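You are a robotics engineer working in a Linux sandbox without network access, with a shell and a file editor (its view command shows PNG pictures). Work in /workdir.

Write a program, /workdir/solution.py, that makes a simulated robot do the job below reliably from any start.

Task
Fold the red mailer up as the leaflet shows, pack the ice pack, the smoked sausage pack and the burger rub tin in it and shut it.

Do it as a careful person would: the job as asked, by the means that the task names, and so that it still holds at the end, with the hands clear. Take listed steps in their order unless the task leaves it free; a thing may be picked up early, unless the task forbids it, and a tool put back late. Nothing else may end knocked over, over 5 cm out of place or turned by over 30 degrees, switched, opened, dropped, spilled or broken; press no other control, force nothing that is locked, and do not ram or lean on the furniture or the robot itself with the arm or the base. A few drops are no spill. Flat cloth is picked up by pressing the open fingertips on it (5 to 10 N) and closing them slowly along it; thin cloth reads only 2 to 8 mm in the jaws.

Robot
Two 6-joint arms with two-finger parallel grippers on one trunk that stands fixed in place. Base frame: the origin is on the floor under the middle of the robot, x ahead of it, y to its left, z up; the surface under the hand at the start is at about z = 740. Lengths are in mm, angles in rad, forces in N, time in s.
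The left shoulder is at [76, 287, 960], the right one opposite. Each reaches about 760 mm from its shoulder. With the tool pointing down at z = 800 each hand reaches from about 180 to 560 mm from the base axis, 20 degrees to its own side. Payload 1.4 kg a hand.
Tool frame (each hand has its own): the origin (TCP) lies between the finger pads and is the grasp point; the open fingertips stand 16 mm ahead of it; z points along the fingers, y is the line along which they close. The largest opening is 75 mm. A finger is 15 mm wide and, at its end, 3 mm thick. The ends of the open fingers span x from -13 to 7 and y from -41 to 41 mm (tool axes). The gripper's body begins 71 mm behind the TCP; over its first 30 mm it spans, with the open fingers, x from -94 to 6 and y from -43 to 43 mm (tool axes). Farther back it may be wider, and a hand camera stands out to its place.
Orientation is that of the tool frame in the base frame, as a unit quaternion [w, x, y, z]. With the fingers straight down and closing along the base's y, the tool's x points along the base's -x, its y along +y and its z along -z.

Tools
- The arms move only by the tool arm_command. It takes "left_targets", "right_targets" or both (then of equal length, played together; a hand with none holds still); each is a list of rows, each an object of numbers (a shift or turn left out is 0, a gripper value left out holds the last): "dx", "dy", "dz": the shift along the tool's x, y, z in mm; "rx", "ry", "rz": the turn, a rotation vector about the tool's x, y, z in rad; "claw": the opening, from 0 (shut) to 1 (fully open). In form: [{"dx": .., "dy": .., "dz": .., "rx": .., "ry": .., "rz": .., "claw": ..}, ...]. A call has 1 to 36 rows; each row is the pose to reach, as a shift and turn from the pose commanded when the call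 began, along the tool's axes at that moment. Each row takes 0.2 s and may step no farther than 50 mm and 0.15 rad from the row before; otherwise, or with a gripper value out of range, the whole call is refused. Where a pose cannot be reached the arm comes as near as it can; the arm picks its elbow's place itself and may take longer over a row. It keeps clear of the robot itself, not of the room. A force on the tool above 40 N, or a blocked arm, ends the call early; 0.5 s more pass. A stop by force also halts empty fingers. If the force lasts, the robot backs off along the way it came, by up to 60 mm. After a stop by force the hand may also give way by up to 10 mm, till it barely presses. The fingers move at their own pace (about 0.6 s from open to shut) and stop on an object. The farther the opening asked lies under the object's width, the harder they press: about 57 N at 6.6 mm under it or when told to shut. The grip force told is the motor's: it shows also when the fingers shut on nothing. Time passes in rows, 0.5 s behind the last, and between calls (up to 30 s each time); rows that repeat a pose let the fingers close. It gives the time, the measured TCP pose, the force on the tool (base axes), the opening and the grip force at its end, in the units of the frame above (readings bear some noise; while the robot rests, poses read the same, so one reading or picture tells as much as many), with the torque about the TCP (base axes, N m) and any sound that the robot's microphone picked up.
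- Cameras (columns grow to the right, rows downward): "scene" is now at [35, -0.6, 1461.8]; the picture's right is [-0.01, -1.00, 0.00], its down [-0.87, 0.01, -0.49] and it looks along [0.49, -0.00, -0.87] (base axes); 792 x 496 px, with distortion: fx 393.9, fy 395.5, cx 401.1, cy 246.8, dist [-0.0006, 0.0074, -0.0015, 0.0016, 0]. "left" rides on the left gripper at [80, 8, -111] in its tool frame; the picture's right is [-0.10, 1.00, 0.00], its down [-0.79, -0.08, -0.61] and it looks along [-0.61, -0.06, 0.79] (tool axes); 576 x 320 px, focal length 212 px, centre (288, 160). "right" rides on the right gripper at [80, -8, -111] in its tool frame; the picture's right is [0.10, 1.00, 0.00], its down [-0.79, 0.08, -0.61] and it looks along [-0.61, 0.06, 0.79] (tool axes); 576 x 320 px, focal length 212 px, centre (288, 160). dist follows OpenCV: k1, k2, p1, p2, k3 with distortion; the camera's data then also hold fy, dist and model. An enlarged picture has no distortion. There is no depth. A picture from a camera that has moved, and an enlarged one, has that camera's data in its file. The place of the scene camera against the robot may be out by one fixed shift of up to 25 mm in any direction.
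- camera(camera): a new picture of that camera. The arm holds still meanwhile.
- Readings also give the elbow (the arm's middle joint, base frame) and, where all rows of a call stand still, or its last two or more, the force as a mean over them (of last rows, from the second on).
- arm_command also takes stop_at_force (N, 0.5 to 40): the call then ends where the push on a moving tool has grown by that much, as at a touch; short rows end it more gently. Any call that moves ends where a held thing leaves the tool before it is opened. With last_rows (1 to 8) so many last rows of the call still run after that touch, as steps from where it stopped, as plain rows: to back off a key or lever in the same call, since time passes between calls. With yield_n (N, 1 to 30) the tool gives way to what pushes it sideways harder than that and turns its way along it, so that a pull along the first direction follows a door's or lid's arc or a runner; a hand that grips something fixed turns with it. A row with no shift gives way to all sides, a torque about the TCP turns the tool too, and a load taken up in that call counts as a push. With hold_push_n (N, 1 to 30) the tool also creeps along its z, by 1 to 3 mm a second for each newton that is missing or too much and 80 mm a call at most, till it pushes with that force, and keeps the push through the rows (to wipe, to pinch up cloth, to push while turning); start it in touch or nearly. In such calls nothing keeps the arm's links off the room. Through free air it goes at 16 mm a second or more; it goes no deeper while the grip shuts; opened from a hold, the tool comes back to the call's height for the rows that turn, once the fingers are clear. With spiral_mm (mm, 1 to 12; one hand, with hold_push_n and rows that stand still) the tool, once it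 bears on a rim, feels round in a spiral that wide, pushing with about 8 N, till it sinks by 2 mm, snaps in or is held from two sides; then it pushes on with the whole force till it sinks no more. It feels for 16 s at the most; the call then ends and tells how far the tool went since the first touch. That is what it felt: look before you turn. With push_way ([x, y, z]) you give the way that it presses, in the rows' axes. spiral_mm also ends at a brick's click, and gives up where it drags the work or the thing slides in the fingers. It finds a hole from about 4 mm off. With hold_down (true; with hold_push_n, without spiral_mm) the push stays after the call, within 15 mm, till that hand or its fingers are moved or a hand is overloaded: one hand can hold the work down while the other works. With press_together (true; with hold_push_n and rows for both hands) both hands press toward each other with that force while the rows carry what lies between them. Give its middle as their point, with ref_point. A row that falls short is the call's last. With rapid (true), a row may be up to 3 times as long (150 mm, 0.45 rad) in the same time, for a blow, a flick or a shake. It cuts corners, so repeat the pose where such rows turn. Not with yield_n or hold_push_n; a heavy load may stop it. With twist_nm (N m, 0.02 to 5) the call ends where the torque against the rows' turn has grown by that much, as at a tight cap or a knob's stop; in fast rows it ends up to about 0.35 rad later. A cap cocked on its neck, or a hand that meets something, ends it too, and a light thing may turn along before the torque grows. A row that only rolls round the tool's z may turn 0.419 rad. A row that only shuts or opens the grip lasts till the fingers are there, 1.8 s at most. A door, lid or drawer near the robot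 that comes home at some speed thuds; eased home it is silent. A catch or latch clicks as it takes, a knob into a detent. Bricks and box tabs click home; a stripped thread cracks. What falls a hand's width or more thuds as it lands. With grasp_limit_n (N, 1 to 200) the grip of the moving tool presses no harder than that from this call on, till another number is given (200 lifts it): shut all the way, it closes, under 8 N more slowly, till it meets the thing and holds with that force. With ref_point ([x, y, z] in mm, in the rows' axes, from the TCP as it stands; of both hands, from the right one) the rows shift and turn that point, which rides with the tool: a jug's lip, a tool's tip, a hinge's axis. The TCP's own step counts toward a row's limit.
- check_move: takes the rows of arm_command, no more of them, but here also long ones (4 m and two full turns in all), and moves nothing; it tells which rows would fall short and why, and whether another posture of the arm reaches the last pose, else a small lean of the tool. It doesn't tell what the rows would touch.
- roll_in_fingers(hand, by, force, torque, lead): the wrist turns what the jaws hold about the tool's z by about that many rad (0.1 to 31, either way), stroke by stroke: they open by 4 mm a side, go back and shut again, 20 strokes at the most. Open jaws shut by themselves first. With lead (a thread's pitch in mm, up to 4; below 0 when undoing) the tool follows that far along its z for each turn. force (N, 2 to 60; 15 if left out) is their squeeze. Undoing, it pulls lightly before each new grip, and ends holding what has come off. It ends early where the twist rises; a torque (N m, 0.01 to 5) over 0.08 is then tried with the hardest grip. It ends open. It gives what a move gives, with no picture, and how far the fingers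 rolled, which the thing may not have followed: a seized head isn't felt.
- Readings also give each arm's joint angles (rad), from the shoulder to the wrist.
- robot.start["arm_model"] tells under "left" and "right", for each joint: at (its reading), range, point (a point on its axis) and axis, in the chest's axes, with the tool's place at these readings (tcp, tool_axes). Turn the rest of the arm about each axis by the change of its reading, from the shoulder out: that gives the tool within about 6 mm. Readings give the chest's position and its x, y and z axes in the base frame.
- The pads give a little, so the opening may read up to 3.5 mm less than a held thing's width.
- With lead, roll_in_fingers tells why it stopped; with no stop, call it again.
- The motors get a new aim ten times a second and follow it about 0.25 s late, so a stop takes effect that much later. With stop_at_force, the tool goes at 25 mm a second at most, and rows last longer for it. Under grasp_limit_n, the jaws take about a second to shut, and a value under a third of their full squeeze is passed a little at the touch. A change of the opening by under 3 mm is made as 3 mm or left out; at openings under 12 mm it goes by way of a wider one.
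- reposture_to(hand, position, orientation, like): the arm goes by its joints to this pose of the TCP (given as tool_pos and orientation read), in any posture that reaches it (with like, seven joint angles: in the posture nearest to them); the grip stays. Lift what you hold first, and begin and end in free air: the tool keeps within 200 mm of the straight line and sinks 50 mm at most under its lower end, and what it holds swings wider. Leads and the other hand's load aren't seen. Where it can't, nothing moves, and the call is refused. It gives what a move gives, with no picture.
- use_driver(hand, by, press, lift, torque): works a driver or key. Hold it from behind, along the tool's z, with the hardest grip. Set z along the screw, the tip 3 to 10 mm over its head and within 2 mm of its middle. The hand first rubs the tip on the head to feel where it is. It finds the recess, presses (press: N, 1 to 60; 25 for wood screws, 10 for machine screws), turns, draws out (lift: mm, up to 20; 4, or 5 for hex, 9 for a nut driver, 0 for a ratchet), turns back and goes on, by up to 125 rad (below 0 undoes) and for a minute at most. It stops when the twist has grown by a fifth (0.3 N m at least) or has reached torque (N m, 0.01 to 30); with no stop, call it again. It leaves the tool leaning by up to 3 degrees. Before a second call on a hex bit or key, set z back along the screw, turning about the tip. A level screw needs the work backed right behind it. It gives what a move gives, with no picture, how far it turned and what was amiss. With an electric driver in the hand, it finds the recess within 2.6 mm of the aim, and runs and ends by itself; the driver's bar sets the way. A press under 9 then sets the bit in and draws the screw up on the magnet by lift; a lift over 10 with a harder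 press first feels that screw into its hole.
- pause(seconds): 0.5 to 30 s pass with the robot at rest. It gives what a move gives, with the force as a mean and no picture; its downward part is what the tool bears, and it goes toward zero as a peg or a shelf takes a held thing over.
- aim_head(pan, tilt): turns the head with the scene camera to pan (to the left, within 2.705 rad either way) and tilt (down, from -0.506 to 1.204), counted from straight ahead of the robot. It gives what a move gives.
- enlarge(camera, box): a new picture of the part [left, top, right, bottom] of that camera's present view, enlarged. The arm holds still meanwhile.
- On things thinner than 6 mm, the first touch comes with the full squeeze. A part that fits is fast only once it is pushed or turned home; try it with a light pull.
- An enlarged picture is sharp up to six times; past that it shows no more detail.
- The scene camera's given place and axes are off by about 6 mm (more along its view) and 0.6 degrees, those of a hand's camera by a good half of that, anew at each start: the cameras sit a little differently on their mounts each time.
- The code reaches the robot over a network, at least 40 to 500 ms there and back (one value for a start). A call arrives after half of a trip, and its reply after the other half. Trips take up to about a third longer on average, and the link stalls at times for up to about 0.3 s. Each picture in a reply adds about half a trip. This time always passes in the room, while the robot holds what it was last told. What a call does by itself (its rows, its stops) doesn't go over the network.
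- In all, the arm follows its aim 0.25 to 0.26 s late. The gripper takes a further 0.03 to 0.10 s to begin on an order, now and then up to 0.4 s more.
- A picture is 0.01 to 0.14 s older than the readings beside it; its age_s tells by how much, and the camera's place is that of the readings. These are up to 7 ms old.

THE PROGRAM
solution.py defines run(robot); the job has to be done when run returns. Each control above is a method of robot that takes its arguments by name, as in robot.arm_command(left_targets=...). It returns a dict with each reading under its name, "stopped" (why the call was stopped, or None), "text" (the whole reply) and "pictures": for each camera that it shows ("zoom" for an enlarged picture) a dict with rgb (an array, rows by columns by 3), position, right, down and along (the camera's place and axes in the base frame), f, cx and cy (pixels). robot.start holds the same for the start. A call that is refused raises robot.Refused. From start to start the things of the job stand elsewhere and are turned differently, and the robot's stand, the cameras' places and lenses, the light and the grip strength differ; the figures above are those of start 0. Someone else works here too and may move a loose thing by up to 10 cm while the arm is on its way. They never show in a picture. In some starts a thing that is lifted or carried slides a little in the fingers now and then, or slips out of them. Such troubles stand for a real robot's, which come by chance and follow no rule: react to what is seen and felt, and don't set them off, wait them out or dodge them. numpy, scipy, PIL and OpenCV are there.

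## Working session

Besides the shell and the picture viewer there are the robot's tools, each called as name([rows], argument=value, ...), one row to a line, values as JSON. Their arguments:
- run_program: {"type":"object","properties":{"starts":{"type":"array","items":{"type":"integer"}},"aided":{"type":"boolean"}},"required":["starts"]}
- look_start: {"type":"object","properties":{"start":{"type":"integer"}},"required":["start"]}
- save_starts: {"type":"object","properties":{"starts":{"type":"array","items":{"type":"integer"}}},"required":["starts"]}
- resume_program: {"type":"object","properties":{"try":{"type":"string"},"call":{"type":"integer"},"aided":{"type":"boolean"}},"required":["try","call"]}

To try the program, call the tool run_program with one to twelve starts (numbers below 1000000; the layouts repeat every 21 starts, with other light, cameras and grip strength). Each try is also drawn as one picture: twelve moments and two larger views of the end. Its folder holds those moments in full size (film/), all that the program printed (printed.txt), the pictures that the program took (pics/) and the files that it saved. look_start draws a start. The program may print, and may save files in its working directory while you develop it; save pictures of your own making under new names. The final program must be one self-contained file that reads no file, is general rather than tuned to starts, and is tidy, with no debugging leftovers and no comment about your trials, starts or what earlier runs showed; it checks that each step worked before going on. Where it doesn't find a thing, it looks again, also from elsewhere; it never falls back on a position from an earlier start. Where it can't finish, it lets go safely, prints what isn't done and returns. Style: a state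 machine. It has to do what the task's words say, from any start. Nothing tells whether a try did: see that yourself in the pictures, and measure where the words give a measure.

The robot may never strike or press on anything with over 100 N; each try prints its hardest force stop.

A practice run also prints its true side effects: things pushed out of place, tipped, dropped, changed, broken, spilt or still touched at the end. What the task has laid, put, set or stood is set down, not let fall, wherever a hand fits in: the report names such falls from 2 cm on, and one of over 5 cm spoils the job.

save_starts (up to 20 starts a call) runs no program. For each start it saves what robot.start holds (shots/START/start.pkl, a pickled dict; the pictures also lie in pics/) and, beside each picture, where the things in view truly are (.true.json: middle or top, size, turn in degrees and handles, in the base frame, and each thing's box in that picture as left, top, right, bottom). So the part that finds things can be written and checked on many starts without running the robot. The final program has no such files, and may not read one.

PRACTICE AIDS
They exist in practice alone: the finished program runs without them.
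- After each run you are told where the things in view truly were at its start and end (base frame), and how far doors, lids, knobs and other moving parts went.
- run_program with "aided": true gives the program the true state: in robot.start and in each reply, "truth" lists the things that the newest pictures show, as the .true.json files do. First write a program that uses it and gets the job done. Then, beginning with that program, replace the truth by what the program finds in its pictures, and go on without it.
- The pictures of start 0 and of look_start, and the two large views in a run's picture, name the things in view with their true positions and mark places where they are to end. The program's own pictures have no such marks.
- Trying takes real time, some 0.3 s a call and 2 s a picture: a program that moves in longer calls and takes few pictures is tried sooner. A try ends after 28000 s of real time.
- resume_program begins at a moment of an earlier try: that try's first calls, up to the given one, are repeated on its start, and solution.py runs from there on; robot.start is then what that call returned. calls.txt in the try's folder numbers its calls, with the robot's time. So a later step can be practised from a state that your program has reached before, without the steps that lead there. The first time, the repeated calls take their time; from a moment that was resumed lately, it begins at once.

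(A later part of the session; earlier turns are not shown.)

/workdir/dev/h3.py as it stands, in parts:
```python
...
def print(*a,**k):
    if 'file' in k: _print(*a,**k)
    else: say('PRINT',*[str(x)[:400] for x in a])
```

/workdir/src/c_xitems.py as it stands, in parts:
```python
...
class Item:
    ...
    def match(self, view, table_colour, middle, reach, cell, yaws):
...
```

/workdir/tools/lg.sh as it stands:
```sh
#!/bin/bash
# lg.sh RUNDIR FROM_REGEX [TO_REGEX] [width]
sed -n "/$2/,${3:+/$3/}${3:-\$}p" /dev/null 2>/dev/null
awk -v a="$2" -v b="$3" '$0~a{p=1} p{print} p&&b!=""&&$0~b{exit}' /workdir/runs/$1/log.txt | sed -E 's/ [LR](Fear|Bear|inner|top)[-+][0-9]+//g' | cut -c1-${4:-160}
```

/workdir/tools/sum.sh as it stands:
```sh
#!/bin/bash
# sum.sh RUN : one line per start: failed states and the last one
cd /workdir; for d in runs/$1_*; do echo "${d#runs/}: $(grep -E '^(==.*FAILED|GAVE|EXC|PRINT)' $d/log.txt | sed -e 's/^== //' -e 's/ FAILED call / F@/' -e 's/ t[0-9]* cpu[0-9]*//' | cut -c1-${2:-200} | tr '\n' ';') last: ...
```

run_program(starts=[1,2,3,10,5,9,11,12,14,15,16,17], aided=true)

```text
start 1: the program ran to its end; ended at 1047 s after 936 calls; force stops 0; side effects: none; picture: runs/064_start1/film.png
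truly, at the start (base frame, mm): red mailer middle [455.0, -21.0, 741.0], turned -142.0 degrees; ice pack middle [525.0, -356.0, 749.0], turned 113.0 degrees; red mailer inside top [458.0, -24.0, 743.0], turned -142.0 degrees; smoked sausage pack middle [434.0, 336.0, 749.0], turned -175.0 degrees; burger rub tin middle [376.0, -396.0, 749.0], turned -42.0 degrees; red mailer right inner wall middle [284.0, -154.0, 741.0], turned to 0.0 degrees (shut 90.0, open 0.0); red mailer right wall top middle [313.0, -131.0, 741.0], turned to 0.0 degrees (shut 90.0, open 0.0); red mailer right front ear middle [288.0, -26.0, 741.0], turned to -0.0 degrees (shut 90.0, open 0.0); red mailer right outer wall middle [343.0, -109.0, 741.0], turned to 0.0 degrees (shut 90.0, open 0.0); red mailer front wall middle [394.0, 58.0, 741.0], turned to 0.0 degrees (shut 90.0, open 0.0); red mailer right back ear middle [410.0, -182.0, 741.0], turned to 0.0 degrees (shut 90.0, open 0.0); red mailer right lid wing middle [482.0, -255.0, 741.0], turned to 0.0 degrees (shut 90.0, open 0.0); red mailer left front ear middle [501.0, 140.0, 741.0], turned to -0.0 degrees (shut 90.0, open 0.0); red mailer back wall middle [517.0, -101.0, 741.0], turned to -0.0 degrees (shut 90.0, open 0.0); red mailer lid middle [578.0, -179.0, 741.0], turned to 0.0 degrees (shut 90.0, open 0.0); red mailer left outer wall middle [568.0, 66.0, 741.0], turned to 0.0 degrees (shut 90.0, open 0.0)
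truly, at the end (base frame, mm): red mailer middle [398.0, 1.0, 741.0], turned -94.0 degrees; smoked sausage pack middle [392.0, 9.0, 770.0], turned 86.0 degrees
truly, parts that move: red mailer right inner wall turns from 90 (shut) to 0 (open) degrees: 0 at the start, -0.1 to 139.1 on the way, 90.1 at the end; red mailer right wall top turns from 90 (shut) to 0 (open) degrees: 0 at the start, -1.2 to 90.5 on the way, 89.3 at the end; red mailer right front ear turns from 90 (shut) to 0 (open) degrees: -0 at the start, -0 to 166.9 on the way, 89.6 at the end; red mailer right outer wall turns from 90 (shut) to 0 (open) degrees: 0 at the start, 0 to 90.4 on the way, 89.6 at the end; red mailer front wall turns from 90 (shut) to 0 (open) degrees: 0 at the start, 0 to 114.4 on the way, 89.3 at the end; red mailer right back ear turns from 90 (shut) to 0 (open) degrees: 0 at the start, 0 to 151.3 on the way, 89.6 at the end; red mailer right lid wing turns from 90 (shut) to 0 (open) degrees: 0 at the start, -18.4 to 172 on the way, 99.5 at the end; red mailer left front ear turns from 90 (shut) to 0 (open) degrees: -0 at the start, -0 to 166 on the way, 89.6 at the end

start 2: the program ran to its end; ended at 1087 s after 1020 calls; force stops 0; side effects: none; picture: runs/064_start2/film.png
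truly, at the start (base frame, mm): red mailer middle [369.0, -1.0, 741.0], turned -90.0 degrees; ice pack middle [520.0, -239.0, 749.0], turned 18.0 degrees; red mailer inside top [373.0, -2.0, 743.0], turned -90.0 degrees; smoked sausage pack middle [484.0, 511.0, 749.0], turned -82.0 degrees; burger rub tin middle [242.0, -207.0, 749.0], turned -26.0 degrees; red mailer left front ear middle [270.0, 134.0, 741.0], turned to -0.0 degrees (shut 90.0, open 0.0); red mailer right front ear middle [269.0, -136.0, 741.0], turned to -0.0 degrees (shut 90.0, open 0.0); red mailer left outer wall middle [370.0, 141.0, 741.0], turned to 0.0 degrees (shut 90.0, open 0.0); red mailer right outer wall middle [368.0, -144.0, 741.0], turned to 0.0 degrees (shut 90.0, open 0.0); red mailer left wall top middle [370.0, 178.0, 741.0], turned to 0.0 degrees (shut 90.0, open 0.0); red mailer right wall top middle [368.0, -181.0, 741.0], turned to 0.0 degrees (shut 90.0, open 0.0); red mailer right inner wall middle [367.0, -218.0, 741.0], turned to 0.0 degrees (shut 90.0, open 0.0); red mailer left inner wall middle [370.0, 215.0, 741.0], turned to 0.0 degrees (shut 90.0, open 0.0); red mailer front wall middle [269.0, -1.0, 741.0], turned to 0.0 degrees (shut 90.0, open 0.0); red mailer left back ear middle [469.0, 133.0, 741.0], turned to 0.0 degrees (shut 90.0, open 0.0); red mailer right back ear middle [467.0, -137.0, 741.0], turned to 0.0 degrees (shut 90.0, open 0.0)
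truly, at the end (base frame, mm): red mailer middle [444.0, -17.0, 741.0], turned -108.0 degrees; smoked sausage pack middle [438.0, -8.0, 770.0], turned 75.0 degrees; burger rub tin middle [429.0, -9.0, 788.0], turned 74.0 degrees
truly, parts that move: red mailer left front ear turns from 90 (shut) to 0 (open) degrees: -0 at the start, -0 to 165 on the way, 89.6 at the end; red mailer right front ear turns from 90 (shut) to 0 (open) degrees: -0 at the start, -0 to 172 on the way, 89.6 at the end; red mailer left outer wall turns from 90 (shut) to 0 (open) degrees: 0 at the start, 0 to 90.4 on the way, 89.6 at the end; red mailer right outer wall turns from 90 (shut) to 0 (open) degrees: 0 at the start, 0 to 90.5 on the way, 89.6 at the end; red mailer left wall top turns from 90 (shut) to 0 (open) degrees: 0 at the start, -0.9 to 90.8 on the way, 89.5 at the end; red mailer right wall top turns from 90 (shut) to 0 (open) degrees: 0 at the start, -1 to 90.8 on the way, 89.4 at the end; red mailer right inner wall turns from 90 (shut) to 0 (open) degrees: 0 at the start, 0 to 136.3 on the way, 90 at the end; red mailer left inner wall turns from 90 (shut) to 0 (open) degrees: 0 at the start, 0 to 138.7 on the way, 89.8 at the end

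start 3: the program ran to its end; ended at 999 s after 957 calls; force stops 0; side effects: none; picture: runs/064_start3/film.png
truly, at the start (base frame, mm): red mailer middle [285.0, -121.0, 741.0], turned -73.0 degrees; ice pack middle [461.0, -546.0, 749.0], turned 50.0 degrees; red mailer inside top [289.0, -120.0, 743.0], turned -73.0 degrees; smoked sausage pack middle [372.0, 247.0, 749.0], turned 142.0 degrees; burger rub tin middle [575.0, -335.0, 749.0], turned 138.0 degrees; red mailer left outer wall middle [243.0, 15.0, 741.0], turned to 0.0 degrees (shut 90.0, open 0.0); red mailer right inner wall middle [349.0, -328.0, 741.0], turned to 0.0 degrees (shut 90.0, open 0.0); red mailer left wall top middle [231.0, 51.0, 741.0], turned to 0.0 degrees (shut 90.0, open 0.0); red mailer left back ear middle [339.0, 38.0, 741.0], turned to 0.0 degrees (shut 90.0, open 0.0); red mailer right wall top middle [338.0, -293.0, 741.0], turned to 0.0 degrees (shut 90.0, open 0.0); red mailer right front ear middle [230.0, -279.0, 741.0], turned to -0.0 degrees (shut 90.0, open 0.0); red mailer right outer wall middle [327.0, -257.0, 741.0], turned to 0.0 degrees (shut 90.0, open 0.0); red mailer left inner wall middle [220.0, 86.0, 741.0], turned to 0.0 degrees (shut 90.0, open 0.0); red mailer back wall middle [381.0, -91.0, 741.0], turned to -0.0 degrees (shut 90.0, open 0.0); red mailer left lid wing middle [440.0, 56.0, 741.0], turned to 0.0 degrees (shut 90.0, open 0.0); red mailer right back ear middle [420.0, -220.0, 741.0], turned to 0.0 degrees (shut 90.0, open 0.0)
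truly, at the end (base frame, mm): red mailer middle [398.0, 2.0, 741.0], turned -93.0 degrees; smoked sausage pack middle [391.0, 9.0, 770.0], turned 87.0 degrees
truly, parts that move: red mailer left outer wall turns from 90 (shut) to 0 (open) degrees: 0 at the start, 0 to 90.4 on the way, 89.6 at the end; red mailer right inner wall turns from 90 (shut) to 0 (open) degrees: 0 at the start, 0 to 138.3 on the way, 91.1 at the end; red mailer left wall top turns from 90 (shut) to 0 (open) degrees: 0 at the start, -0.6 to 83.7 on the way, 82.4 at the end; red mailer left back ear turns from 90 (shut) to 0 (open) degrees: 0 at the start, 0 to 160.6 on the way, 89.6 at the end; red mailer right wall top turns from 90 (shut) to 0 (open) degrees: 0 at the start, -0.9 to 90.7 on the way, 88.3 at the end; red mailer right front ear turns from 90 (shut) to 0 (open) degrees: -0 at the start, -0 to 170.2 on the way, 89.6 at the end; red mailer right outer wall turns from 90 (shut) to 0 (open) degrees: 0 at the start, -0.1 to 90.5 on the way, 89.6 at the end; red mailer left inner wall turns from 90 (shut) to 0 (open) degrees: 0 at the start, 0 to 140.5 on the way, 96.9 at the end

start 10: the program ran to its end; ended at 951 s after 926 calls; force stops 0; side effects: none; picture: runs/064_start10/film.png
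truly, at the start (base frame, mm): red mailer middle [329.0, -82.0, 741.0], turned -89.0 degrees; ice pack middle [650.0, -300.0, 749.0], turned 130.0 degrees; red mailer inside top [333.0, -81.0, 743.0], turned -89.0 degrees; smoked sausage pack middle [461.0, 356.0, 749.0], turned 138.0 degrees; burger rub tin middle [326.0, -415.0, 749.0], turned -67.0 degrees; red mailer left front ear middle [227.0, 52.0, 741.0], turned to -0.0 degrees (shut 90.0, open 0.0); red mailer left outer wall middle [326.0, 61.0, 741.0], turned to 0.0 degrees (shut 90.0, open 0.0); red mailer left wall top middle [326.0, 98.0, 741.0], turned to 0.0 degrees (shut 90.0, open 0.0); red mailer left inner wall middle [325.0, 135.0, 741.0], turned to 0.0 degrees (shut 90.0, open 0.0); red mailer front wall middle [229.0, -83.0, 741.0], turned to 0.0 degrees (shut 90.0, open 0.0); red mailer left back ear middle [426.0, 55.0, 741.0], turned to 0.0 degrees (shut 90.0, open 0.0); red mailer right outer wall middle [331.0, -224.0, 741.0], turned to 0.0 degrees (shut 90.0, open 0.0); red mailer right wall top middle [332.0, -261.0, 741.0], turned to 0.0 degrees (shut 90.0, open 0.0); red mailer right inner wall middle [332.0, -298.0, 741.0], turned to 0.0 degrees (shut 90.0, open 0.0); red mailer back wall middle [429.0, -80.0, 741.0], turned to -0.0 degrees (shut 90.0, open 0.0); red mailer right front ear middle [232.0, -218.0, 741.0], turned to -0.0 degrees (shut 90.0, open 0.0)
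truly, at the end (base frame, mm): red mailer middle [402.0, 2.0, 741.0], turned -94.0 degrees; smoked sausage pack middle [393.0, 4.0, 770.0], turned 87.0 degrees; burger rub tin middle [386.0, -3.0, 788.0], turned 88.0 degrees
truly, parts that move: red mailer left front ear turns from 90 (shut) to 0 (open) degrees: -0 at the start, -0 to 169.3 on the way, 89.6 at the end; red mailer left outer wall turns from 90 (shut) to 0 (open) degrees: 0 at the start, 0 to 90.4 on the way, 89.7 at the end; red mailer left wall top turns from 90 (shut) to 0 (open) degrees: 0 at the start, -1 to 81.8 on the way, 81.2 at the end; red mailer left inner wall turns from 90 (shut) to 0 (open) degrees: 0 at the start, 0 to 139.3 on the way, 98.1 at the end; red mailer front wall turns from 90 (shut) to 0 (open) degrees: 0 at the start, 0 to 113.5 on the way, 89.3 at the end; red mailer left back ear turns from 90 (shut) to 0 (open) degrees: 0 at the start, 0 to 157.8 on the way, 89.6 at the end; red mailer right outer wall turns from 90 (shut) to 0 (open) degrees: 0 at the start, 0 to 90.5 on the way, 89.6 at the end; red mailer right wall top turns from 90 (shut) to 0 (open) degrees: 0 at the start, -0.9 to 91.4 on the way, 90 at the end

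start 5: the program ran to its end; ended at 1294 s after 973 calls; force stops 0; side effects: none; picture: runs/064_start5/film.png
truly, at the start (base frame, mm): red mailer middle [392.0, 21.0, 741.0], turned -81.0 degrees; ice pack middle [523.0, -243.0, 749.0], turned 84.0 degrees; red mailer inside top [396.0, 22.0, 743.0], turned -81.0 degrees; smoked sausage pack middle [309.0, 390.0, 749.0], turned 0.0 degrees; burger rub tin middle [394.0, -354.0, 749.0], turned -58.0 degrees; red mailer right front ear middle [317.0, -128.0, 741.0], turned to -0.0 degrees (shut 90.0, open 0.0); red mailer right wall top middle [422.0, -156.0, 741.0], turned to 0.0 degrees (shut 90.0, open 0.0); red mailer right inner wall middle [428.0, -192.0, 741.0], turned to 0.0 degrees (shut 90.0, open 0.0); red mailer right outer wall middle [416.0, -119.0, 741.0], turned to 0.0 degrees (shut 90.0, open 0.0); red mailer left front ear middle [272.0, 138.0, 741.0], turned to -0.0 degrees (shut 90.0, open 0.0); red mailer left outer wall middle [369.0, 162.0, 741.0], turned to 0.0 degrees (shut 90.0, open 0.0); red mailer left wall top middle [363.0, 199.0, 741.0], turned to 0.0 degrees (shut 90.0, open 0.0); red mailer right back ear middle [513.0, -96.0, 741.0], turned to 0.0 degrees (shut 90.0, open 0.0); red mailer front wall middle [293.0, 5.0, 741.0], turned to 0.0 degrees (shut 90.0, open 0.0); red mailer left inner wall middle [357.0, 235.0, 741.0], turned to 0.0 degrees (shut 90.0, open 0.0); red mailer left back ear middle [468.0, 171.0, 741.0], turned to 0.0 degrees (shut 90.0, open 0.0)
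truly, at the end (base frame, mm): smoked sausage pack middle [393.0, 7.0, 770.0], turned -92.0 degrees
truly, parts that move: red mailer right front ear turns from 90 (shut) to 0 (open) degrees: -0 at the start, -0 to 168.9 on the way, 89.6 at the end; red mailer right wall top turns from 90 (shut) to 0 (open) degrees: 0 at the start, -1.1 to 91.1 on the way, 89.5 at the end; red mailer right inner wall turns from 90 (shut) to 0 (open) degrees: 0 at the start, 0 to 139.2 on the way, 89.9 at the end; red mailer right outer wall turns from 90 (shut) to 0 (open) degrees: 0 at the start, -0.1 to 90.4 on the way, 89.6 at the end; red mailer left front ear turns from 90 (shut) to 0 (open) degrees: -0 at the start, -0 to 170.4 on the way, 89.6 at the end; red mailer left outer wall turns from 90 (shut) to 0 (open) degrees: 0 at the start, 0 to 90.4 on the way, 89.6 at the end; red mailer left wall top turns from 90 (shut) to 0 (open) degrees: 0 at the start, -0.5 to 91.1 on the way, 89.7 at the end; red mailer right back ear turns from 90 (shut) to 0 (open) degrees: 0 at the start, 0 to 151.8 on the way, 89.6 at the end

start 9: the program ran to its end; ended at 1192 s after 940 calls; force stops 0; side effects: none; picture: runs/064_start9/film.png
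truly, at the start (base frame, mm): red mailer middle [401.0, -52.0, 741.0], turned -78.0 degrees; ice pack middle [543.0, -312.0, 749.0], turned 66.0 degrees; red mailer inside top [405.0, -52.0, 743.0], turned -78.0 degrees; smoked sausage pack middle [549.0, 313.0, 749.0], turned 5.0 degrees; burger rub tin middle [308.0, -454.0, 749.0], turned 105.0 degrees; red mailer right front ear middle [331.0, -205.0, 741.0], turned to -0.0 degrees (shut 90.0, open 0.0); red mailer right inner wall middle [445.0, -265.0, 741.0], turned to 0.0 degrees (shut 90.0, open 0.0); red mailer right wall top middle [437.0, -229.0, 741.0], turned to 0.0 degrees (shut 90.0, open 0.0); red mailer right outer wall middle [430.0, -192.0, 741.0], turned to 0.0 degrees (shut 90.0, open 0.0); red mailer front wall middle [303.0, -73.0, 741.0], turned to 0.0 degrees (shut 90.0, open 0.0); red mailer right back ear middle [526.0, -165.0, 741.0], turned to 0.0 degrees (shut 90.0, open 0.0); red mailer left inner wall middle [358.0, 160.0, 741.0], turned to 0.0 degrees (shut 90.0, open 0.0); red mailer left wall top middle [365.0, 124.0, 741.0], turned to 0.0 degrees (shut 90.0, open 0.0); red mailer back wall middle [500.0, -32.0, 741.0], turned to -0.0 degrees (shut 90.0, open 0.0); red mailer left outer wall middle [373.0, 87.0, 741.0], turned to 0.0 degrees (shut 90.0, open 0.0); red mailer right lid wing middle [622.0, -132.0, 741.0], turned to 0.0 degrees (shut 90.0, open 0.0)
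truly, at the end (base frame, mm): smoked sausage pack middle [384.0, 1.0, 770.0], turned -95.0 degrees
truly, parts that move: red mailer right front ear turns from 90 (shut) to 0 (open) degrees: -0 at the start, -0 to 170.9 on the way, 89.6 at the end; red mailer right inner wall turns from 90 (shut) to 0 (open) degrees: 0 at the start, 0 to 136.3 on the way, 89.5 at the end; red mailer right wall top turns from 90 (shut) to 0 (open) degrees: 0 at the start, -0.7 to 91.8 on the way, 89.9 at the end; red mailer right outer wall turns from 90 (shut) to 0 (open) degrees: 0 at the start, 0 to 90.6 on the way, 89.6 at the end; red mailer front wall turns from 90 (shut) to 0 (open) degrees: 0 at the start, 0 to 114.4 on the way, 89.3 at the end; red mailer right back ear turns from 90 (shut) to 0 (open) degrees: 0 at the start, -0.4 to 151.4 on the way, 89.6 at the end; red mailer left inner wall turns from 90 (shut) to 0 (open) degrees: 0 at the start, 0 to 138.5 on the way, 94.8 at the end; red mailer left wall top turns from 90 (shut) to 0 (open) degrees: 0 at the start, -1.2 to 86 on the way, 84.6 at the end

start 11: the program ran to its end; ended at 1182 s after 903 calls; force stops 0; side effects: none; picture: runs/064_start11/film.png
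truly, at the start (base frame, mm): red mailer middle [384.0, -2.0, 741.0], turned -78.0 degrees; ice pack middle [530.0, -354.0, 749.0], turned -103.0 degrees; red mailer inside top [388.0, -1.0, 743.0], turned -78.0 degrees; smoked sausage pack middle [536.0, 336.0, 749.0], turned -41.0 degrees; burger rub tin middle [406.0, -364.0, 749.0], turned 103.0 degrees; red mailer right front ear middle [316.0, -155.0, 741.0], turned to -0.0 degrees (shut 90.0, open 0.0); red mailer right wall top middle [423.0, -178.0, 741.0], turned to 0.0 degrees (shut 90.0, open 0.0); red mailer right inner wall middle [431.0, -214.0, 741.0], turned to 0.0 degrees (shut 90.0, open 0.0); red mailer right outer wall middle [415.0, -141.0, 741.0], turned to 0.0 degrees (shut 90.0, open 0.0); red mailer front wall middle [286.0, -24.0, 741.0], turned to 0.0 degrees (shut 90.0, open 0.0); red mailer right back ear middle [510.0, -113.0, 741.0], turned to 0.0 degrees (shut 90.0, open 0.0); red mailer back wall middle [483.0, 20.0, 741.0], turned to -0.0 degrees (shut 90.0, open 0.0); red mailer left inner wall middle [338.0, 209.0, 741.0], turned to 0.0 degrees (shut 90.0, open 0.0); red mailer right lid wing middle [607.0, -79.0, 741.0], turned to 0.0 degrees (shut 90.0, open 0.0); red mailer left wall top middle [346.0, 173.0, 741.0], turned to 0.0 degrees (shut 90.0, open 0.0); red mailer left front ear middle [258.0, 108.0, 741.0], turned to -0.0 degrees (shut 90.0, open 0.0)
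truly, at the end (base frame, mm): smoked sausage pack middle [383.0, -10.0, 770.0], turned -94.0 degrees
truly, parts that move: red mailer right front ear turns from 90 (shut) to 0 (open) degrees: -0 at the start, -0 to 172 on the way, 89.6 at the end; red mailer right wall top turns from 90 (shut) to 0 (open) degrees: 0 at the start, -0.5 to 90.9 on the way, 89.3 at the end; red mailer right inner wall turns from 90 (shut) to 0 (open) degrees: 0 at the start, 0 to 137.3 on the way, 90.1 at the end; red mailer right outer wall turns from 90 (shut) to 0 (open) degrees: 0 at the start, 0 to 90.6 on the way, 89.6 at the end; red mailer front wall turns from 90 (shut) to 0 (open) degrees: 0 at the start, 0 to 114.1 on the way, 89.2 at the end; red mailer right back ear turns from 90 (shut) to 0 (open) degrees: 0 at the start, 0 to 152.8 on the way, 89.6 at the end; red mailer back wall turns from 90 (shut) to 0 (open) degrees: -0 at the start, -0 to 115.2 on the way, 91.1 at the end; red mailer left inner wall turns from 90 (shut) to 0 (open) degrees: 0 at the start, 0 to 139.6 on the way, 95.7 at the end

start 12: the program ran to its end; ended at 991 s after 959 calls; force stops 0; side effects: none; picture: runs/064_start12/film.png
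truly, at the start (base frame, mm): red mailer middle [326.0, 10.0, 741.0], turned -94.0 degrees; ice pack middle [519.0, -287.0, 749.0], turned 68.0 degrees; red mailer inside top [330.0, 10.0, 743.0], turned -94.0 degrees; smoked sausage pack middle [313.0, 383.0, 749.0], turned 164.0 degrees; burger rub tin middle [344.0, -421.0, 749.0], turned 120.0 degrees; red mailer right inner wall middle [311.0, -206.0, 741.0], turned to 0.0 degrees (shut 90.0, open 0.0); red mailer right wall top middle [314.0, -169.0, 741.0], turned to 0.0 degrees (shut 90.0, open 0.0); red mailer left outer wall middle [336.0, 152.0, 741.0], turned to 0.0 degrees (shut 90.0, open 0.0); red mailer right outer wall middle [317.0, -132.0, 741.0], turned to 0.0 degrees (shut 90.0, open 0.0); red mailer left wall top middle [338.0, 190.0, 741.0], turned to 0.0 degrees (shut 90.0, open 0.0); red mailer right back ear middle [416.0, -131.0, 741.0], turned to 0.0 degrees (shut 90.0, open 0.0); red mailer left front ear middle [236.0, 152.0, 741.0], turned to -0.0 degrees (shut 90.0, open 0.0); red mailer left back ear middle [434.0, 138.0, 741.0], turned to 0.0 degrees (shut 90.0, open 0.0); red mailer left inner wall middle [341.0, 226.0, 741.0], turned to 0.0 degrees (shut 90.0, open 0.0); red mailer front wall middle [226.0, 17.0, 741.0], turned to 0.0 degrees (shut 90.0, open 0.0); red mailer back wall middle [427.0, 3.0, 741.0], turned to -0.0 degrees (shut 90.0, open 0.0)
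truly, at the end (base frame, mm): red mailer middle [403.0, -2.0, 741.0], turned -95.0 degrees; smoked sausage pack middle [395.0, 7.0, 770.0], turned 87.0 degrees
truly, parts that move: red mailer right inner wall turns from 90 (shut) to 0 (open) degrees: 0 at the start, 0 to 138.8 on the way, 89.8 at the end; red mailer right wall top turns from 90 (shut) to 0 (open) degrees: 0 at the start, -0.4 to 91 on the way, 89.6 at the end; red mailer left outer wall turns from 90 (shut) to 0 (open) degrees: 0 at the start, 0 to 90.5 on the way, 89.6 at the end; red mailer right outer wall turns from 90 (shut) to 0 (open) degrees: 0 at the start, 0 to 90.5 on the way, 89.6 at the end; red mailer left wall top turns from 90 (shut) to 0 (open) degrees: 0 at the start, -1 to 85.1 on the way, 84.1 at the end; red mailer right back ear turns from 90 (shut) to 0 (open) degrees: 0 at the start, 0 to 153.8 on the way, 89.6 at the end; red mailer left front ear turns from 90 (shut) to 0 (open) degrees: -0 at the start, -0 to 166.1 on the way, 89.6 at the end; red mailer left back ear turns from 90 (shut) to 0 (open) degrees: 0 at the start, 0 to 159.5 on the way, 89.6 at the end

start 14: the program ran to its end; ended at 652 s after 604 calls; force stops 0; side effects: order box right front ear is still touched; order box left back ear is still touched; order box right roll is still touched; order box left front ear is still touched; order box right inner is still touched; picture: runs/064_start14/film.png
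truly, at the start (base frame, mm): red mailer middle [314.0, -102.0, 741.0], turned -95.0 degrees; ice pack middle [457.0, -376.0, 749.0], turned 85.0 degrees; red mailer inside top [318.0, -102.0, 743.0], turned -95.0 degrees; smoked sausage pack middle [297.0, 343.0, 749.0], turned 31.0 degrees; burger rub tin middle [332.0, -420.0, 749.0], turned 142.0 degrees; red mailer left front ear middle [227.0, 41.0, 741.0], turned to -0.0 degrees (shut 90.0, open 0.0); red mailer left outer wall middle [326.0, 40.0, 741.0], turned to 0.0 degrees (shut 90.0, open 0.0); red mailer right back ear middle [401.0, -245.0, 741.0], turned to 0.0 degrees (shut 90.0, open 0.0); red mailer right wall top middle [298.0, -281.0, 741.0], turned to 0.0 degrees (shut 90.0, open 0.0); red mailer right inner wall middle [295.0, -318.0, 741.0], turned to 0.0 degrees (shut 90.0, open 0.0); red mailer left wall top middle [330.0, 77.0, 741.0], turned to 0.0 degrees (shut 90.0, open 0.0); red mailer right outer wall middle [301.0, -244.0, 741.0], turned to 0.0 degrees (shut 90.0, open 0.0); red mailer left inner wall middle [333.0, 114.0, 741.0], turned to 0.0 degrees (shut 90.0, open 0.0); red mailer front wall middle [214.0, -93.0, 741.0], turned to 0.0 degrees (shut 90.0, open 0.0); red mailer right lid wing middle [503.0, -242.0, 741.0], turned to 0.0 degrees (shut 90.0, open 0.0); red mailer left back ear middle [425.0, 24.0, 741.0], turned to 0.0 degrees (shut 90.0, open 0.0)
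truly, at the end (base frame, mm): red mailer middle [397.0, 3.0, 741.0], turned -83.0 degrees; ice pack middle [477.0, -400.0, 749.0], turned 166.0 degrees; red mailer inside top [401.0, 4.0, 743.0], turned -83.0 degrees; smoked sausage pack middle [393.0, 377.0, 749.0], turned 13.0 degrees; burger rub tin middle [332.0, -420.0, 749.0], turned 142.0 degrees; red mailer left back ear middle [423.0, 113.0, 776.0], turned to 87.3 degrees (shut 90.0, open 0.0); red mailer right outer wall middle [414.0, -133.0, 760.0], turned to 33.7 degrees (shut 90.0, open 0.0); red mailer right wall top middle [417.0, -160.0, 783.0], turned to 67.6 degrees (shut 90.0, open 0.0); red mailer right inner wall middle [414.0, -132.0, 805.0], turned to 43.3 degrees (shut 90.0, open 0.0); red mailer right front ear middle [369.0, -114.0, 778.0], turned to 74.2 degrees (shut 90.0, open 0.0); red mailer left outer wall middle [380.0, 145.0, 742.0], turned to 0.3 degrees (shut 90.0, open 0.0); red mailer left front ear middle [343.0, 104.0, 778.0], turned to 87.2 degrees (shut 90.0, open 0.0); red mailer left wall top middle [375.0, 182.0, 742.0], turned to -0.4 degrees (shut 90.0, open 0.0); red mailer left inner wall middle [371.0, 216.0, 754.0], turned to 20.6 degrees (shut 90.0, open 0.0); red mailer back wall middle [466.0, 12.0, 776.0], turned to 85.9 degrees (shut 90.0, open 0.0); red mailer left lid wing middle [458.0, 134.0, 875.0], turned to 0.1 degrees (shut 90.0, open 0.0)
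truly, parts that move: red mailer left front ear turns from 90 (shut) to 0 (open) degrees: -0 at the start, -0 to 166 on the way, 87.2 at the end; red mailer left outer wall turns from 90 (shut) to 0 (open) degrees: 0 at the start, 0 to 1.2 on the way, 0.3 at the end; red mailer right back ear turns from 90 (shut) to 0 (open) degrees: 0 at the start, 0 to 149.7 on the way, 84.9 at the end; red mailer right wall top turns from 90 (shut) to 0 (open) degrees: 0 at the start, -1.1 to 72.4 on the way, 67.6 at the end; red mailer right inner wall turns from 90 (shut) to 0 (open) degrees: 0 at the start, 0 to 139.3 on the way, 43.3 at the end; red mailer left wall top turns from 90 (shut) to 0 (open) degrees: 0 at the start, -0.4 to 1.8 on the way, -0.4 at the end; red mailer right outer wall turns from 90 (shut) to 0 (open) degrees: 0 at the start, 0 to 90.5 on the way, 33.7 at the end; red mailer left inner wall turns from 90 (shut) to 0 (open) degrees: 0 at the start, 0 to 44.4 on the way, 20.6 at the end

start 15: the program ran to its end; ended at 1231 s after 948 calls; force stops 0; side effects: none; picture: runs/064_start15/film.png
truly, at the start (base frame, mm): red mailer middle [414.0, 20.0, 741.0], turned -65.0 degrees; ice pack middle [499.0, -280.0, 749.0], turned 100.0 degrees; red mailer inside top [418.0, 21.0, 743.0], turned -65.0 degrees; smoked sausage pack middle [534.0, 371.0, 749.0], turned 101.0 degrees; burger rub tin middle [370.0, -284.0, 749.0], turned -78.0 degrees; red mailer left wall top middle [337.0, 182.0, 741.0], turned to 0.0 degrees (shut 90.0, open 0.0); red mailer left outer wall middle [353.0, 148.0, 741.0], turned to 0.0 degrees (shut 90.0, open 0.0); red mailer left inner wall middle [322.0, 215.0, 741.0], turned to 0.0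 degrees (shut 90.0, open 0.0); red mailer left back ear middle [446.0, 184.0, 741.0], turned to 0.0 degrees (shut 90.0, open 0.0); red mailer left front ear middle [267.0, 99.0, 741.0], turned to -0.0 degrees (shut 90.0, open 0.0); red mailer right front ear middle [382.0, -145.0, 741.0], turned to -0.0 degrees (shut 90.0, open 0.0); red mailer front wall middle [324.0, -23.0, 741.0], turned to 0.0 degrees (shut 90.0, open 0.0); red mailer back wall middle [505.0, 63.0, 741.0], turned to -0.0 degrees (shut 90.0, open 0.0); red mailer left lid wing middle [543.0, 216.0, 741.0], turned to 0.0 degrees (shut 90.0, open 0.0); red mailer right outer wall middle [475.0, -109.0, 741.0], turned to 0.0 degrees (shut 90.0, open 0.0); red mailer right wall top middle [491.0, -143.0, 741.0], turned to 0.0 degrees (shut 90.0, open 0.0)
truly, at the end (base frame, mm): red mailer middle [406.0, 3.0, 741.0], turned -95.0 degrees; smoked sausage pack middle [399.0, 4.0, 770.0], turned 86.0 degrees; burger rub tin middle [392.0, 1.0, 788.0], turned 88.0 degrees; leaflet middle [689.0, 551.0, 873.0], turned -91.0 degrees
truly, parts that move: red mailer left wall top turns from 90 (shut) to 0 (open) degrees: 0 at the start, -0.9 to 90.5 on the way, 89.4 at the end; red mailer left outer wall turns from 90 (shut) to 0 (open) degrees: 0 at the start, 0 to 90.4 on the way, 89.6 at the end; red mailer left inner wall turns from 90 (shut) to 0 (open) degrees: 0 at the start, 0 to 139.4 on the way, 90 at the end; red mailer left back ear turns from 90 (shut) to 0 (open) degrees: 0 at the start, 0 to 158.7 on the way, 89.6 at the end; red mailer left front ear turns from 90 (shut) to 0 (open) degrees: -0 at the start, -0 to 168.6 on the way, 89.6 at the end; red mailer right front ear turns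 from 90 (shut) to 0 (open) degrees: -0 at the start, -0 to 172 on the way, 89.6 at the end; red mailer front wall turns from 90 (shut) to 0 (open) degrees: 0 at the start, 0 to 114.1 on the way, 89.3 at the end; red mailer back wall turns from 90 (shut) to 0 (open) degrees: -0 at the start, -0 to 115.3 on the way, 91.1 at the end

start 16: the program ran to its end; ended at 1178 s after 908 calls; force stops 0; side effects: none; picture: runs/064_start16/film.png
truly, at the start (base frame, mm): red mailer middle [414.0, 54.0, 741.0], turned -93.0 degrees; ice pack middle [555.0, -271.0, 749.0], turned 11.0 degrees; red mailer inside top [418.0, 53.0, 743.0], turned -93.0 degrees; smoked sausage pack middle [272.0, 424.0, 749.0], turned -116.0 degrees; burger rub tin middle [403.0, -375.0, 749.0], turned 122.0 degrees; red mailer left outer wall middle [422.0, 196.0, 741.0], turned to 0.0 degrees (shut 90.0, open 0.0); red mailer left wall top middle [425.0, 233.0, 741.0], turned to 0.0 degrees (shut 90.0, open 0.0); red mailer left front ear middle [323.0, 194.0, 741.0], turned to -0.0 degrees (shut 90.0, open 0.0); red mailer left inner wall middle [427.0, 270.0, 741.0], turned to 0.0 degrees (shut 90.0, open 0.0); red mailer left back ear middle [521.0, 182.0, 741.0], turned to 0.0 degrees (shut 90.0, open 0.0); red mailer front wall middle [314.0, 60.0, 741.0], turned to 0.0 degrees (shut 90.0, open 0.0); red mailer back wall middle [514.0, 48.0, 741.0], turned to -0.0 degrees (shut 90.0, open 0.0); red mailer right front ear middle [307.0, -75.0, 741.0], turned to -0.0 degrees (shut 90.0, open 0.0); red mailer right inner wall middle [401.0, -163.0, 741.0], turned to 0.0 degrees (shut 90.0, open 0.0); red mailer right wall top middle [403.0, -126.0, 741.0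], turned to 0.0 degrees (shut 90.0, open 0.0); red mailer right outer wall middle [405.0, -89.0, 741.0], turned to 0.0 degrees (shut 90.0, open 0.0)
truly, at the end (base frame, mm): red mailer middle [404.0, -1.0, 741.0], turned -93.0 degrees; smoked sausage pack middle [395.0, 14.0, 770.0], turned 86.0 degrees; leaflet middle [673.0, 453.0, 873.0], turned -73.0 degrees
truly, parts that move: red mailer left outer wall turns from 90 (shut) to 0 (open) degrees: 0 at the start, 0 to 90.5 on the way, 89.7 at the end; red mailer left wall top turns from 90 (shut) to 0 (open) degrees: 0 at the start, -0.8 to 81.7 on the way, 81.5 at the end; red mailer left front ear turns from 90 (shut) to 0 (open) degrees: -0 at the start, -0 to 169.6 on the way, 89.6 at the end; red mailer left inner wall turns from 90 (shut) to 0 (open) degrees: 0 at the start, 0 to 138.5 on the way, 97.9 at the end; red mailer left back ear turns from 90 (shut) to 0 (open) degrees: 0 at the start, 0 to 159.4 on the way, 89.6 at the end; red mailer front wall turns from 90 (shut) to 0 (open) degrees: 0 at the start, 0 to 113.6 on the way, 89.3 at the end; red mailer back wall turns from 90 (shut) to 0 (open) degrees: -0 at the start, -0 to 116.7 on the way, 91 at the end; red mailer right front ear turns from 90 (shut) to 0 (open) degrees: -0 at the start, -0 to 172 on the way, 89.6 at the end

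start 17: the program ran to its end; ended at 1045 s after 926 calls; force stops 0; side effects: none; picture: runs/064_start17/film.png
truly, at the start (base frame, mm): red mailer middle [350.0, -140.0, 741.0], turned -108.0 degrees; ice pack middle [585.0, -406.0, 749.0], turned 16.0 degrees; red mailer inside top [354.0, -141.0, 743.0], turned -108.0 degrees; smoked sausage pack middle [311.0, 207.0, 749.0], turned -109.0 degrees; burger rub tin middle [420.0, -456.0, 749.0], turned -143.0 degrees; red mailer left front ear middle [298.0, 19.0, 741.0], turned to -0.0 degrees (shut 90.0, open 0.0); red mailer right back ear middle [402.0, -299.0, 741.0], turned to 0.0 degrees (shut 90.0, open 0.0); red mailer right wall top middle [294.0, -311.0, 741.0], turned to 0.0 degrees (shut 90.0, open 0.0); red mailer right outer wall middle [305.0, -275.0, 741.0], turned to 0.0 degrees (shut 90.0, open 0.0); red mailer right inner wall middle [282.0, -346.0, 741.0], turned to 0.0 degrees (shut 90.0, open 0.0); red mailer front wall middle [255.0, -108.0, 741.0], turned to 0.0 degrees (shut 90.0, open 0.0); red mailer left outer wall middle [395.0, -5.0, 741.0], turned to 0.0 degrees (shut 90.0, open 0.0); red mailer left wall top middle [407.0, 31.0, 741.0], turned to 0.0 degrees (shut 90.0, open 0.0); red mailer right lid wing middle [502.0, -319.0, 741.0], turned to 0.0 degrees (shut 90.0, open 0.0); red mailer right front ear middle [213.0, -237.0, 741.0], turned to -0.0 degrees (shut 90.0, open 0.0); red mailer left inner wall middle [418.0, 66.0, 741.0], turned to 0.0 degrees (shut 90.0, open 0.0)
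truly, at the end (base frame, mm): red mailer middle [398.0, -5.0, 741.0], turned -95.0 degrees; smoked sausage pack middle [390.0, 1.0, 770.0], turned -94.0 degrees
truly, parts that move: red mailer left front ear turns from 90 (shut) to 0 (open) degrees: -0 at the start, -0 to 168.5 on the way, 89.6 at the end; red mailer right back ear turns from 90 (shut) to 0 (open) degrees: 0 at the start, 0 to 151.2 on the way, 89.6 at the end; red mailer right wall top turns from 90 (shut) to 0 (open) degrees: 0 at the start, -1 to 91.3 on the way, 89.8 at the end; red mailer right outer wall turns from 90 (shut) to 0 (open) degrees: 0 at the start, 0 to 90.5 on the way, 89.6 at the end; red mailer right inner wall turns from 90 (shut) to 0 (open) degrees: 0 at the start, 0 to 137.6 on the way, 89.6 at the end; red mailer front wall turns from 90 (shut) to 0 (open) degrees: 0 at the start, 0 to 113.9 on the way, 89.2 at the end; red mailer left outer wall turns from 90 (shut) to 0 (open) degrees: 0 at the start, 0 to 90.4 on the way, 89.7 at the end; red mailer left wall top turns from 90 (shut) to 0 (open) degrees: 0 at the start, -0.9 to 81.8 on the way, 80.9 at the end
```

```bash
cd /workdir; tools/sum.sh 064 120; for s in 1 2 3 10 5 9 11 12 15 16 17; do echo -n "$s: "; grep -h -E "side view|by fingers" runs/064_start$s/log.txt | sed -E 's/^[0-9]+ r //; s/ at .*\|/|/' | cut -c1-40 | tr '\n' ';'; echo; done
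```

```text
064_start1:  last: press_home ok call 936 t1047 cpu1
064_start10: pack ice F@630; last: press_home ok call 926 t951 cpu1
064_start11:  last: press_home ok call 903 t1182 cpu1
064_start12:  last: press_home ok call 959 t990 cpu2
064_start14: leave_side right F@583;roll_side right F@604;GAVE UP; last: roll_side right FAILED call 604 t652 cpu0
064_start15:  last: press_home ok call 948 t1231 cpu1
064_start16:  last: press_home ok call 908 t1178 cpu1
064_start17:  last: press_home ok call 926 t1045 cpu1
064_start2: press_home F@918;press_home F@969;press_home F@1020;GAVE UP; last: press_home FAILED call 1020 t1087 cpu1
064_start3:  last: press_home ok call 957 t999 cpu1
064_start5:  last: press_home ok call 973 t1294 cpu1
064_start9:  last: press_home ok call 940 t1192 cpu1
1: lid by fingers 55| ;lid by fingers 71| ;side view 90| ;
2: lid by fingers 55| ;lid by fingers 67| ;side view 54| ;lid by fingers 63| ;lid by fingers 77| ;side view 54| ;lid by fingers 64| ;lid by fingers 77| ;side view 54| ;
3: lid by fingers 55| ;lid by fingers 70| ;side view 90| ;
10: lid by fingers 57| ;lid by fingers 70| ;side view 90| ;
5: lid by fingers 55| ;lid by fingers 70| ;side view 90| ;
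9: lid by fingers 56| ;lid by fingers 72| ;side view 90| ;
11: lid by fingers 56| ;lid by fingers 69| ;side view 90| ;
12: lid by fingers 55| ;lid by fingers 70| ;side view 90| ;
15: lid by fingers 55| ;lid by fingers 71| ;side view 90| ;
16: lid by fingers 55| ;lid by fingers 69| ;side view 90| ;
17: lid by fingers 55| ;lid by fingers 70| ;side view 90| ;
```

```bash
cd /workdir; tools/lg.sh 064_start14 "== roll_side right" "" 150 | grep -v "press 10" | head -70
```

```text
== roll_side right ok call 470 t490 cpu0
474 r press 8 0 o90.4 t33.4 i130.5 tab 85.1,8.3 at -32,101,80 err 0,-3,8 F -2,1,12 w21/3 | Rtop=33 Rinner=130 @384,-1,1,2 t0
  STOP 475  1 (right hand): LEFT
  STOP 482  3 (right hand): LEFT
  STOP 489  3 (right hand): LEFT
497 r press 20 0 o90.4 t58.1 i121.4 tab 101.7,3.6 at -29,104,76 err 3,-1,4 F 0,0,20 w8/53 | Rtop=58 Rinner=121 @388,0,2,3 t0
499 r press 30 0 o90.4 t58.5 i121.0 tab 101.7,3.6 at -33,106,70 err -1,1,-2 F 1,-1,25 w8/54 | 
500 r open o89.7 t70.1 i105.6 tab 96.5,2.6 at -34,104,69 err -2,-1,-3 F 0,-2,24 w13/0 | Rtop=70 Rinner=106
505 r press 20 -2 o90.3 t68.7 i109.9 tab 100.1,2.5 at -30,101,75 err 2,-4,3 F -0,1,20 w10/9 | Rinner=110
507 r press 30 -2 o90.3 t68.7 i110.0 tab 100.2,2.5 at -34,103,69 err -2,-1,-3 F -1,1,27 w10/8 | 
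508 r open o89.9 t69.5 i109.2 tab 100.2,2.4 at -33,103,69 err -1,-1,-3 F 0,-1,25 w13/0 | 
  STOP 511  4 (right hand): LEFT
519 r press 20 2 o90.1 t67.5 i112.5 tab 101.8,2.6 at -29,105,74 err 3,-0,2 F 1,-2,19 w8/52 | Rtop=68 Rinner=112 @390,1,2,3 t1
521 r press 30 2 o90.0 t67.6 i112.4 tab 101.8,2.6 at -31,105,70 err 1,1,-2 F 3,-3,25 w8/52 | 
522 r open o89.7 t70.1 i106.7 tab 97.8,2.5 at -31,105,69 err 1,-0,-3 F 2,-2,24 w12/0 | Rtop=70 Rinner=107
  STOP 525  4 (right hand): LEFT
533 r press 20 0 o90.0 t70.2 i109.8 tab 101.7,2.3 at -28,104,74 err 4,-1,2 F 1,-1,18 w8/52 | Rinner=110
535 r press 30 0 o90.0 t70.3 i109.8 tab 101.8,2.3 at -32,104,69 err 0,-1,-3 F 3,-0,25 w8/52 | 
536 r open o89.9 t69.7 i109.0 tab 100.2,2.4 at -31,104,69 err 1,-1,-3 F 1,-1,26 w13/0 | 
541 r press 20 -3 o90.4 t68.7 i110.1 tab 100.3,2.5 at -28,100,75 err 4,-4,3 F 2,1,17 w10/7 | 
543 r press 30 -3 o90.3 t68.7 i110.2 tab 100.4,2.5 at -32,102,70 err 0,-2,-2 F 1,2,24 w10/7 | 
544 r open o89.9 t69.6 i109.3 tab 100.4,2.4 at -31,101,70 err 1,-3,-2 F 0,2,24 w13/1 | 
  STOP 547  4 (right hand): LEFT
555 r press 20 3 o90.1 t65.4 i114.4 tab 101.7,2.9 at -28,104,74 err 4,-0,2 F 1,-5,16 w9/2 | Rtop=65 Rinner=114
557 r press 30 3 o90.0 t67.8 i112.1 tab 101.7,2.6 at -30,105,69 err 2,1,-3 F 4,-5,22 w9/3 | Rtop=68 Rinner=112
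558 r open o89.6 t70.2 i105.5 tab 96.5,2.6 at -30,104,69 err 2,-1,-3 F 3,-5,22 w13/0 | Rtop=70 Rinner=106
  STOP 561  4 (right hand): LEFT
569 r press 20 0 o90.1 t66.4 i113.5 tab 101.8,2.8 at -28,103,74 err 4,-1,2 F 1,-2,16 w8/52 | Rtop=66 Rinner=114
571 r press 30 0 o90.1 t66.4 i113.5 tab 101.8,2.8 at -29,104,71 err 3,-1,-1 F 3,-3,22 w8/52 | 
572 r open o89.6 t70.2 i105.3 tab 96.3,2.6 at -29,103,71 err 3,-2,-1 F 4,-4,22 w13/0 | Rtop=70 Rinner=105
== lock_side right ok call 574 t627 cpu1
583 look d0.5,-0.2,0.0 front+12 ag1.00 | front=84 back=86 RFear=87 RBear=85 Router=52 Rtop=40 Rinner=74
== leave_side right FAILED call 583 t634 cpu0
587 r roll at 9,99,102 err -3,-1,-4 F 2,-1,-1 w75/0 | LFear=88 RFear=96 Rtop=42 Rinner=71 @395,4,1,5 t0
589 r roll at 4,76,89 err -8,-1,-8 F -0,1,0 w75/0 | 
591 r roll at -1,72,71 err -13,5,-13 F -0,0,1 w75/0 | 
593 r roll at -2,77,55 err -14,11,-14 F -0,-0,0 w75/0 | 
595 r roll at -2,84,40 err -14,15,-15 F -0,0,2 w75/0 | 
597 r roll at 0,92,33 err -12,17,-13 F 0,1,0 w75/0 | Router=48
599 r squeeze at 1,131,26 err -19,28,-6 F -8,6,9 w60/49 | RFear=87 Router=38 Rtop=50
601 r squeeze at 4,138,21 err -16,34,-1 F -9,7,16 w49/52 | RFear=75 Router=33 Rtop=68 Rinner=45
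603 r squeeze at 4,138,21 err -16,33,3 F -11,8,21 w48/49 | 
604 r squeeze at 4,138,21 err -16,33,3 F -11,8,20 w48/47 | Rinner=43
== roll_side right FAILED call 604 t652 cpu0
GAVE UP
```

```bash
cd /workdir; cat > /tmp/t.py <<'EOF'
import re,glob
for d in sorted(glob.glob('runs/064_*')):
    cur=[]
    for l in open(d+'/log.txt'):
        m=re.match(r'\d+ (.) (press 30|press 20|open) (-?\d+ )?o\S+ t(\S+) i\S+ tab (\S+),(\S+) .* F \S+,\S+,(\S+) w(\S+)',l)
        if m and m[2]!='press 20': cur.append('%s t%.0f/%s F%s w%s'%('P' if m[2][0]=='p' else 'o',float(m[4]),m[5],m[7],m[8]) if m[2][0]=='p' else 'o t%.0f/%.0f'%(float(m[4]),float(m[5])))
        if 'heard' in l and cur is not None: cur.append('C'*l.count('click'))
        if l.startswith('== lock_side'): print(d[9:],l.split()[2][0],' | '.join(cur)[:230])
        if l.startswith('=='): cur=[]
EOF
python3 /tmp/t.py; grep -h "blocked" runs/06*/log.txt runs/059*/log.txt | head -5
```

```text
start1 r P t67/101.7 F30 w9/7 | o t70/97 | CC | P t80/101.8 F27 w9/6 | o t81/102
start1 l P t76/101.9 F32 w8/57 | CC | o t91/102
start10 r P t59/101.8 F30 w8/50 | o t70/97 | CC | P t81/101.7 F25 w10/5 | o t84/102
start10 l P t70/101.8 F29 w9/50 | o t70/100 | CC | P t81/101.7 F26 w9/4 | o t82/101
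start11 r P t78/101.7 F24 w9/2 | CC | o t82/102
start11 l P t79/101.8 F29 w9/3 | CC | o t84/102
start12 r P t58/101.8 F26 w8/51 | o t69/96 | P t63/101.8 F27 w8/49 | o t70/98 | P t72/101.8 F21 w9/4 | o t70/100 | P t72/101.7 F23 w9/5 | o t80/101 | CC | P t81/101.7 F24 w10/4 | o t82/101
start12 l P t58/101.8 F31 w8/50 | CC | o t85/102
start14 r P t58/101.7 F25 w8/54 | o t70/96 | P t69/100.2 F27 w10/8 | o t70/100 | P t68/101.8 F25 w8/52 | o t70/98 | P t70/101.8 F25 w8/52 | o t70/100 | P t69/100.4 F24 w10/7 | o t70/100 | P t68/101.7 F22 w9/3 | o t70/96 | P t66/101.8 F22 w8
start15 r P t68/101.7 F26 w9/4 | o t72/94 | P t69/100.4 F26 w10/6 | o t70/100 | P t78/101.8 F23 w9/5 | CC | o t81/100
start15 l CC | P t82/101.7 F30 w9/7 | o t90/102
start16 r P t59/101.7 F27 w8/52 | o t70/97 | CC | P t81/101.7 F23 w10/2 | o t83/102
start16 l P t59/101.8 F27 w8/52 | o t70/97 | P t80/101.8 F26 w9/5 | CC | o t81/102
start17 r P t67/101.7 F23 w9/9 | o t70/97 | P t75/101.8 F23 w9/8 | CC | o t81/101
start17 l P t69/101.8 F29 w9/7 | o t70/97 | P t69/100.3 F31 w10/9 | o t70/100 | P t78/101.7 F25 w9/0 | CC | o t82/102
start2 r P t64/101.7 F31 w9/7 | o t70/97 | CC | P t88/101.7 F28 w10/3 | o t90/102
start2 l CC | P t82/101.9 F29 w9/8 | o t91/102
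start3 r P t59/101.8 F30 w8/59 | o t70/96 | CC | P t84/101.8 F27 w9/5 | o t85/101
start3 l CC | P t84/101.7 F1 w9/6 | o t83/101
start5 r P t59/101.8 F31 w8/56 | o t70/97 | P t69/101.8 F26 w9/8 | o t70/96 | P t75/101.8 F24 w9/6 | CC | o t80/101
start5 l P t68/101.7 F30 w9/7 | o t70/100 | P t69/100.4 F32 w10/9 | o t70/100 | CC | P t85/101.8 F29 w9/56 | o t91/102
start9 r CC | P t81/101.7 F27 w10/1 | o t83/101
start9 l CC | P t81/101.8 F31 w9/6 | o t84/100
  STOP 487  32 (right hand): the arm was blocked; the commanded pose is now the measured one
  STOP 502  30 (right hand): the arm was blocked; the commanded pose is now the measured one
  STOP 508  36 (right hand): the arm was blocked; the commanded pose is now the measured one
  STOP 516  32 (right hand): the arm was blocked; the commanded pose is now the measured one
  STOP 531  30 (right hand): the arm was blocked; the commanded pose is now the measured one
```

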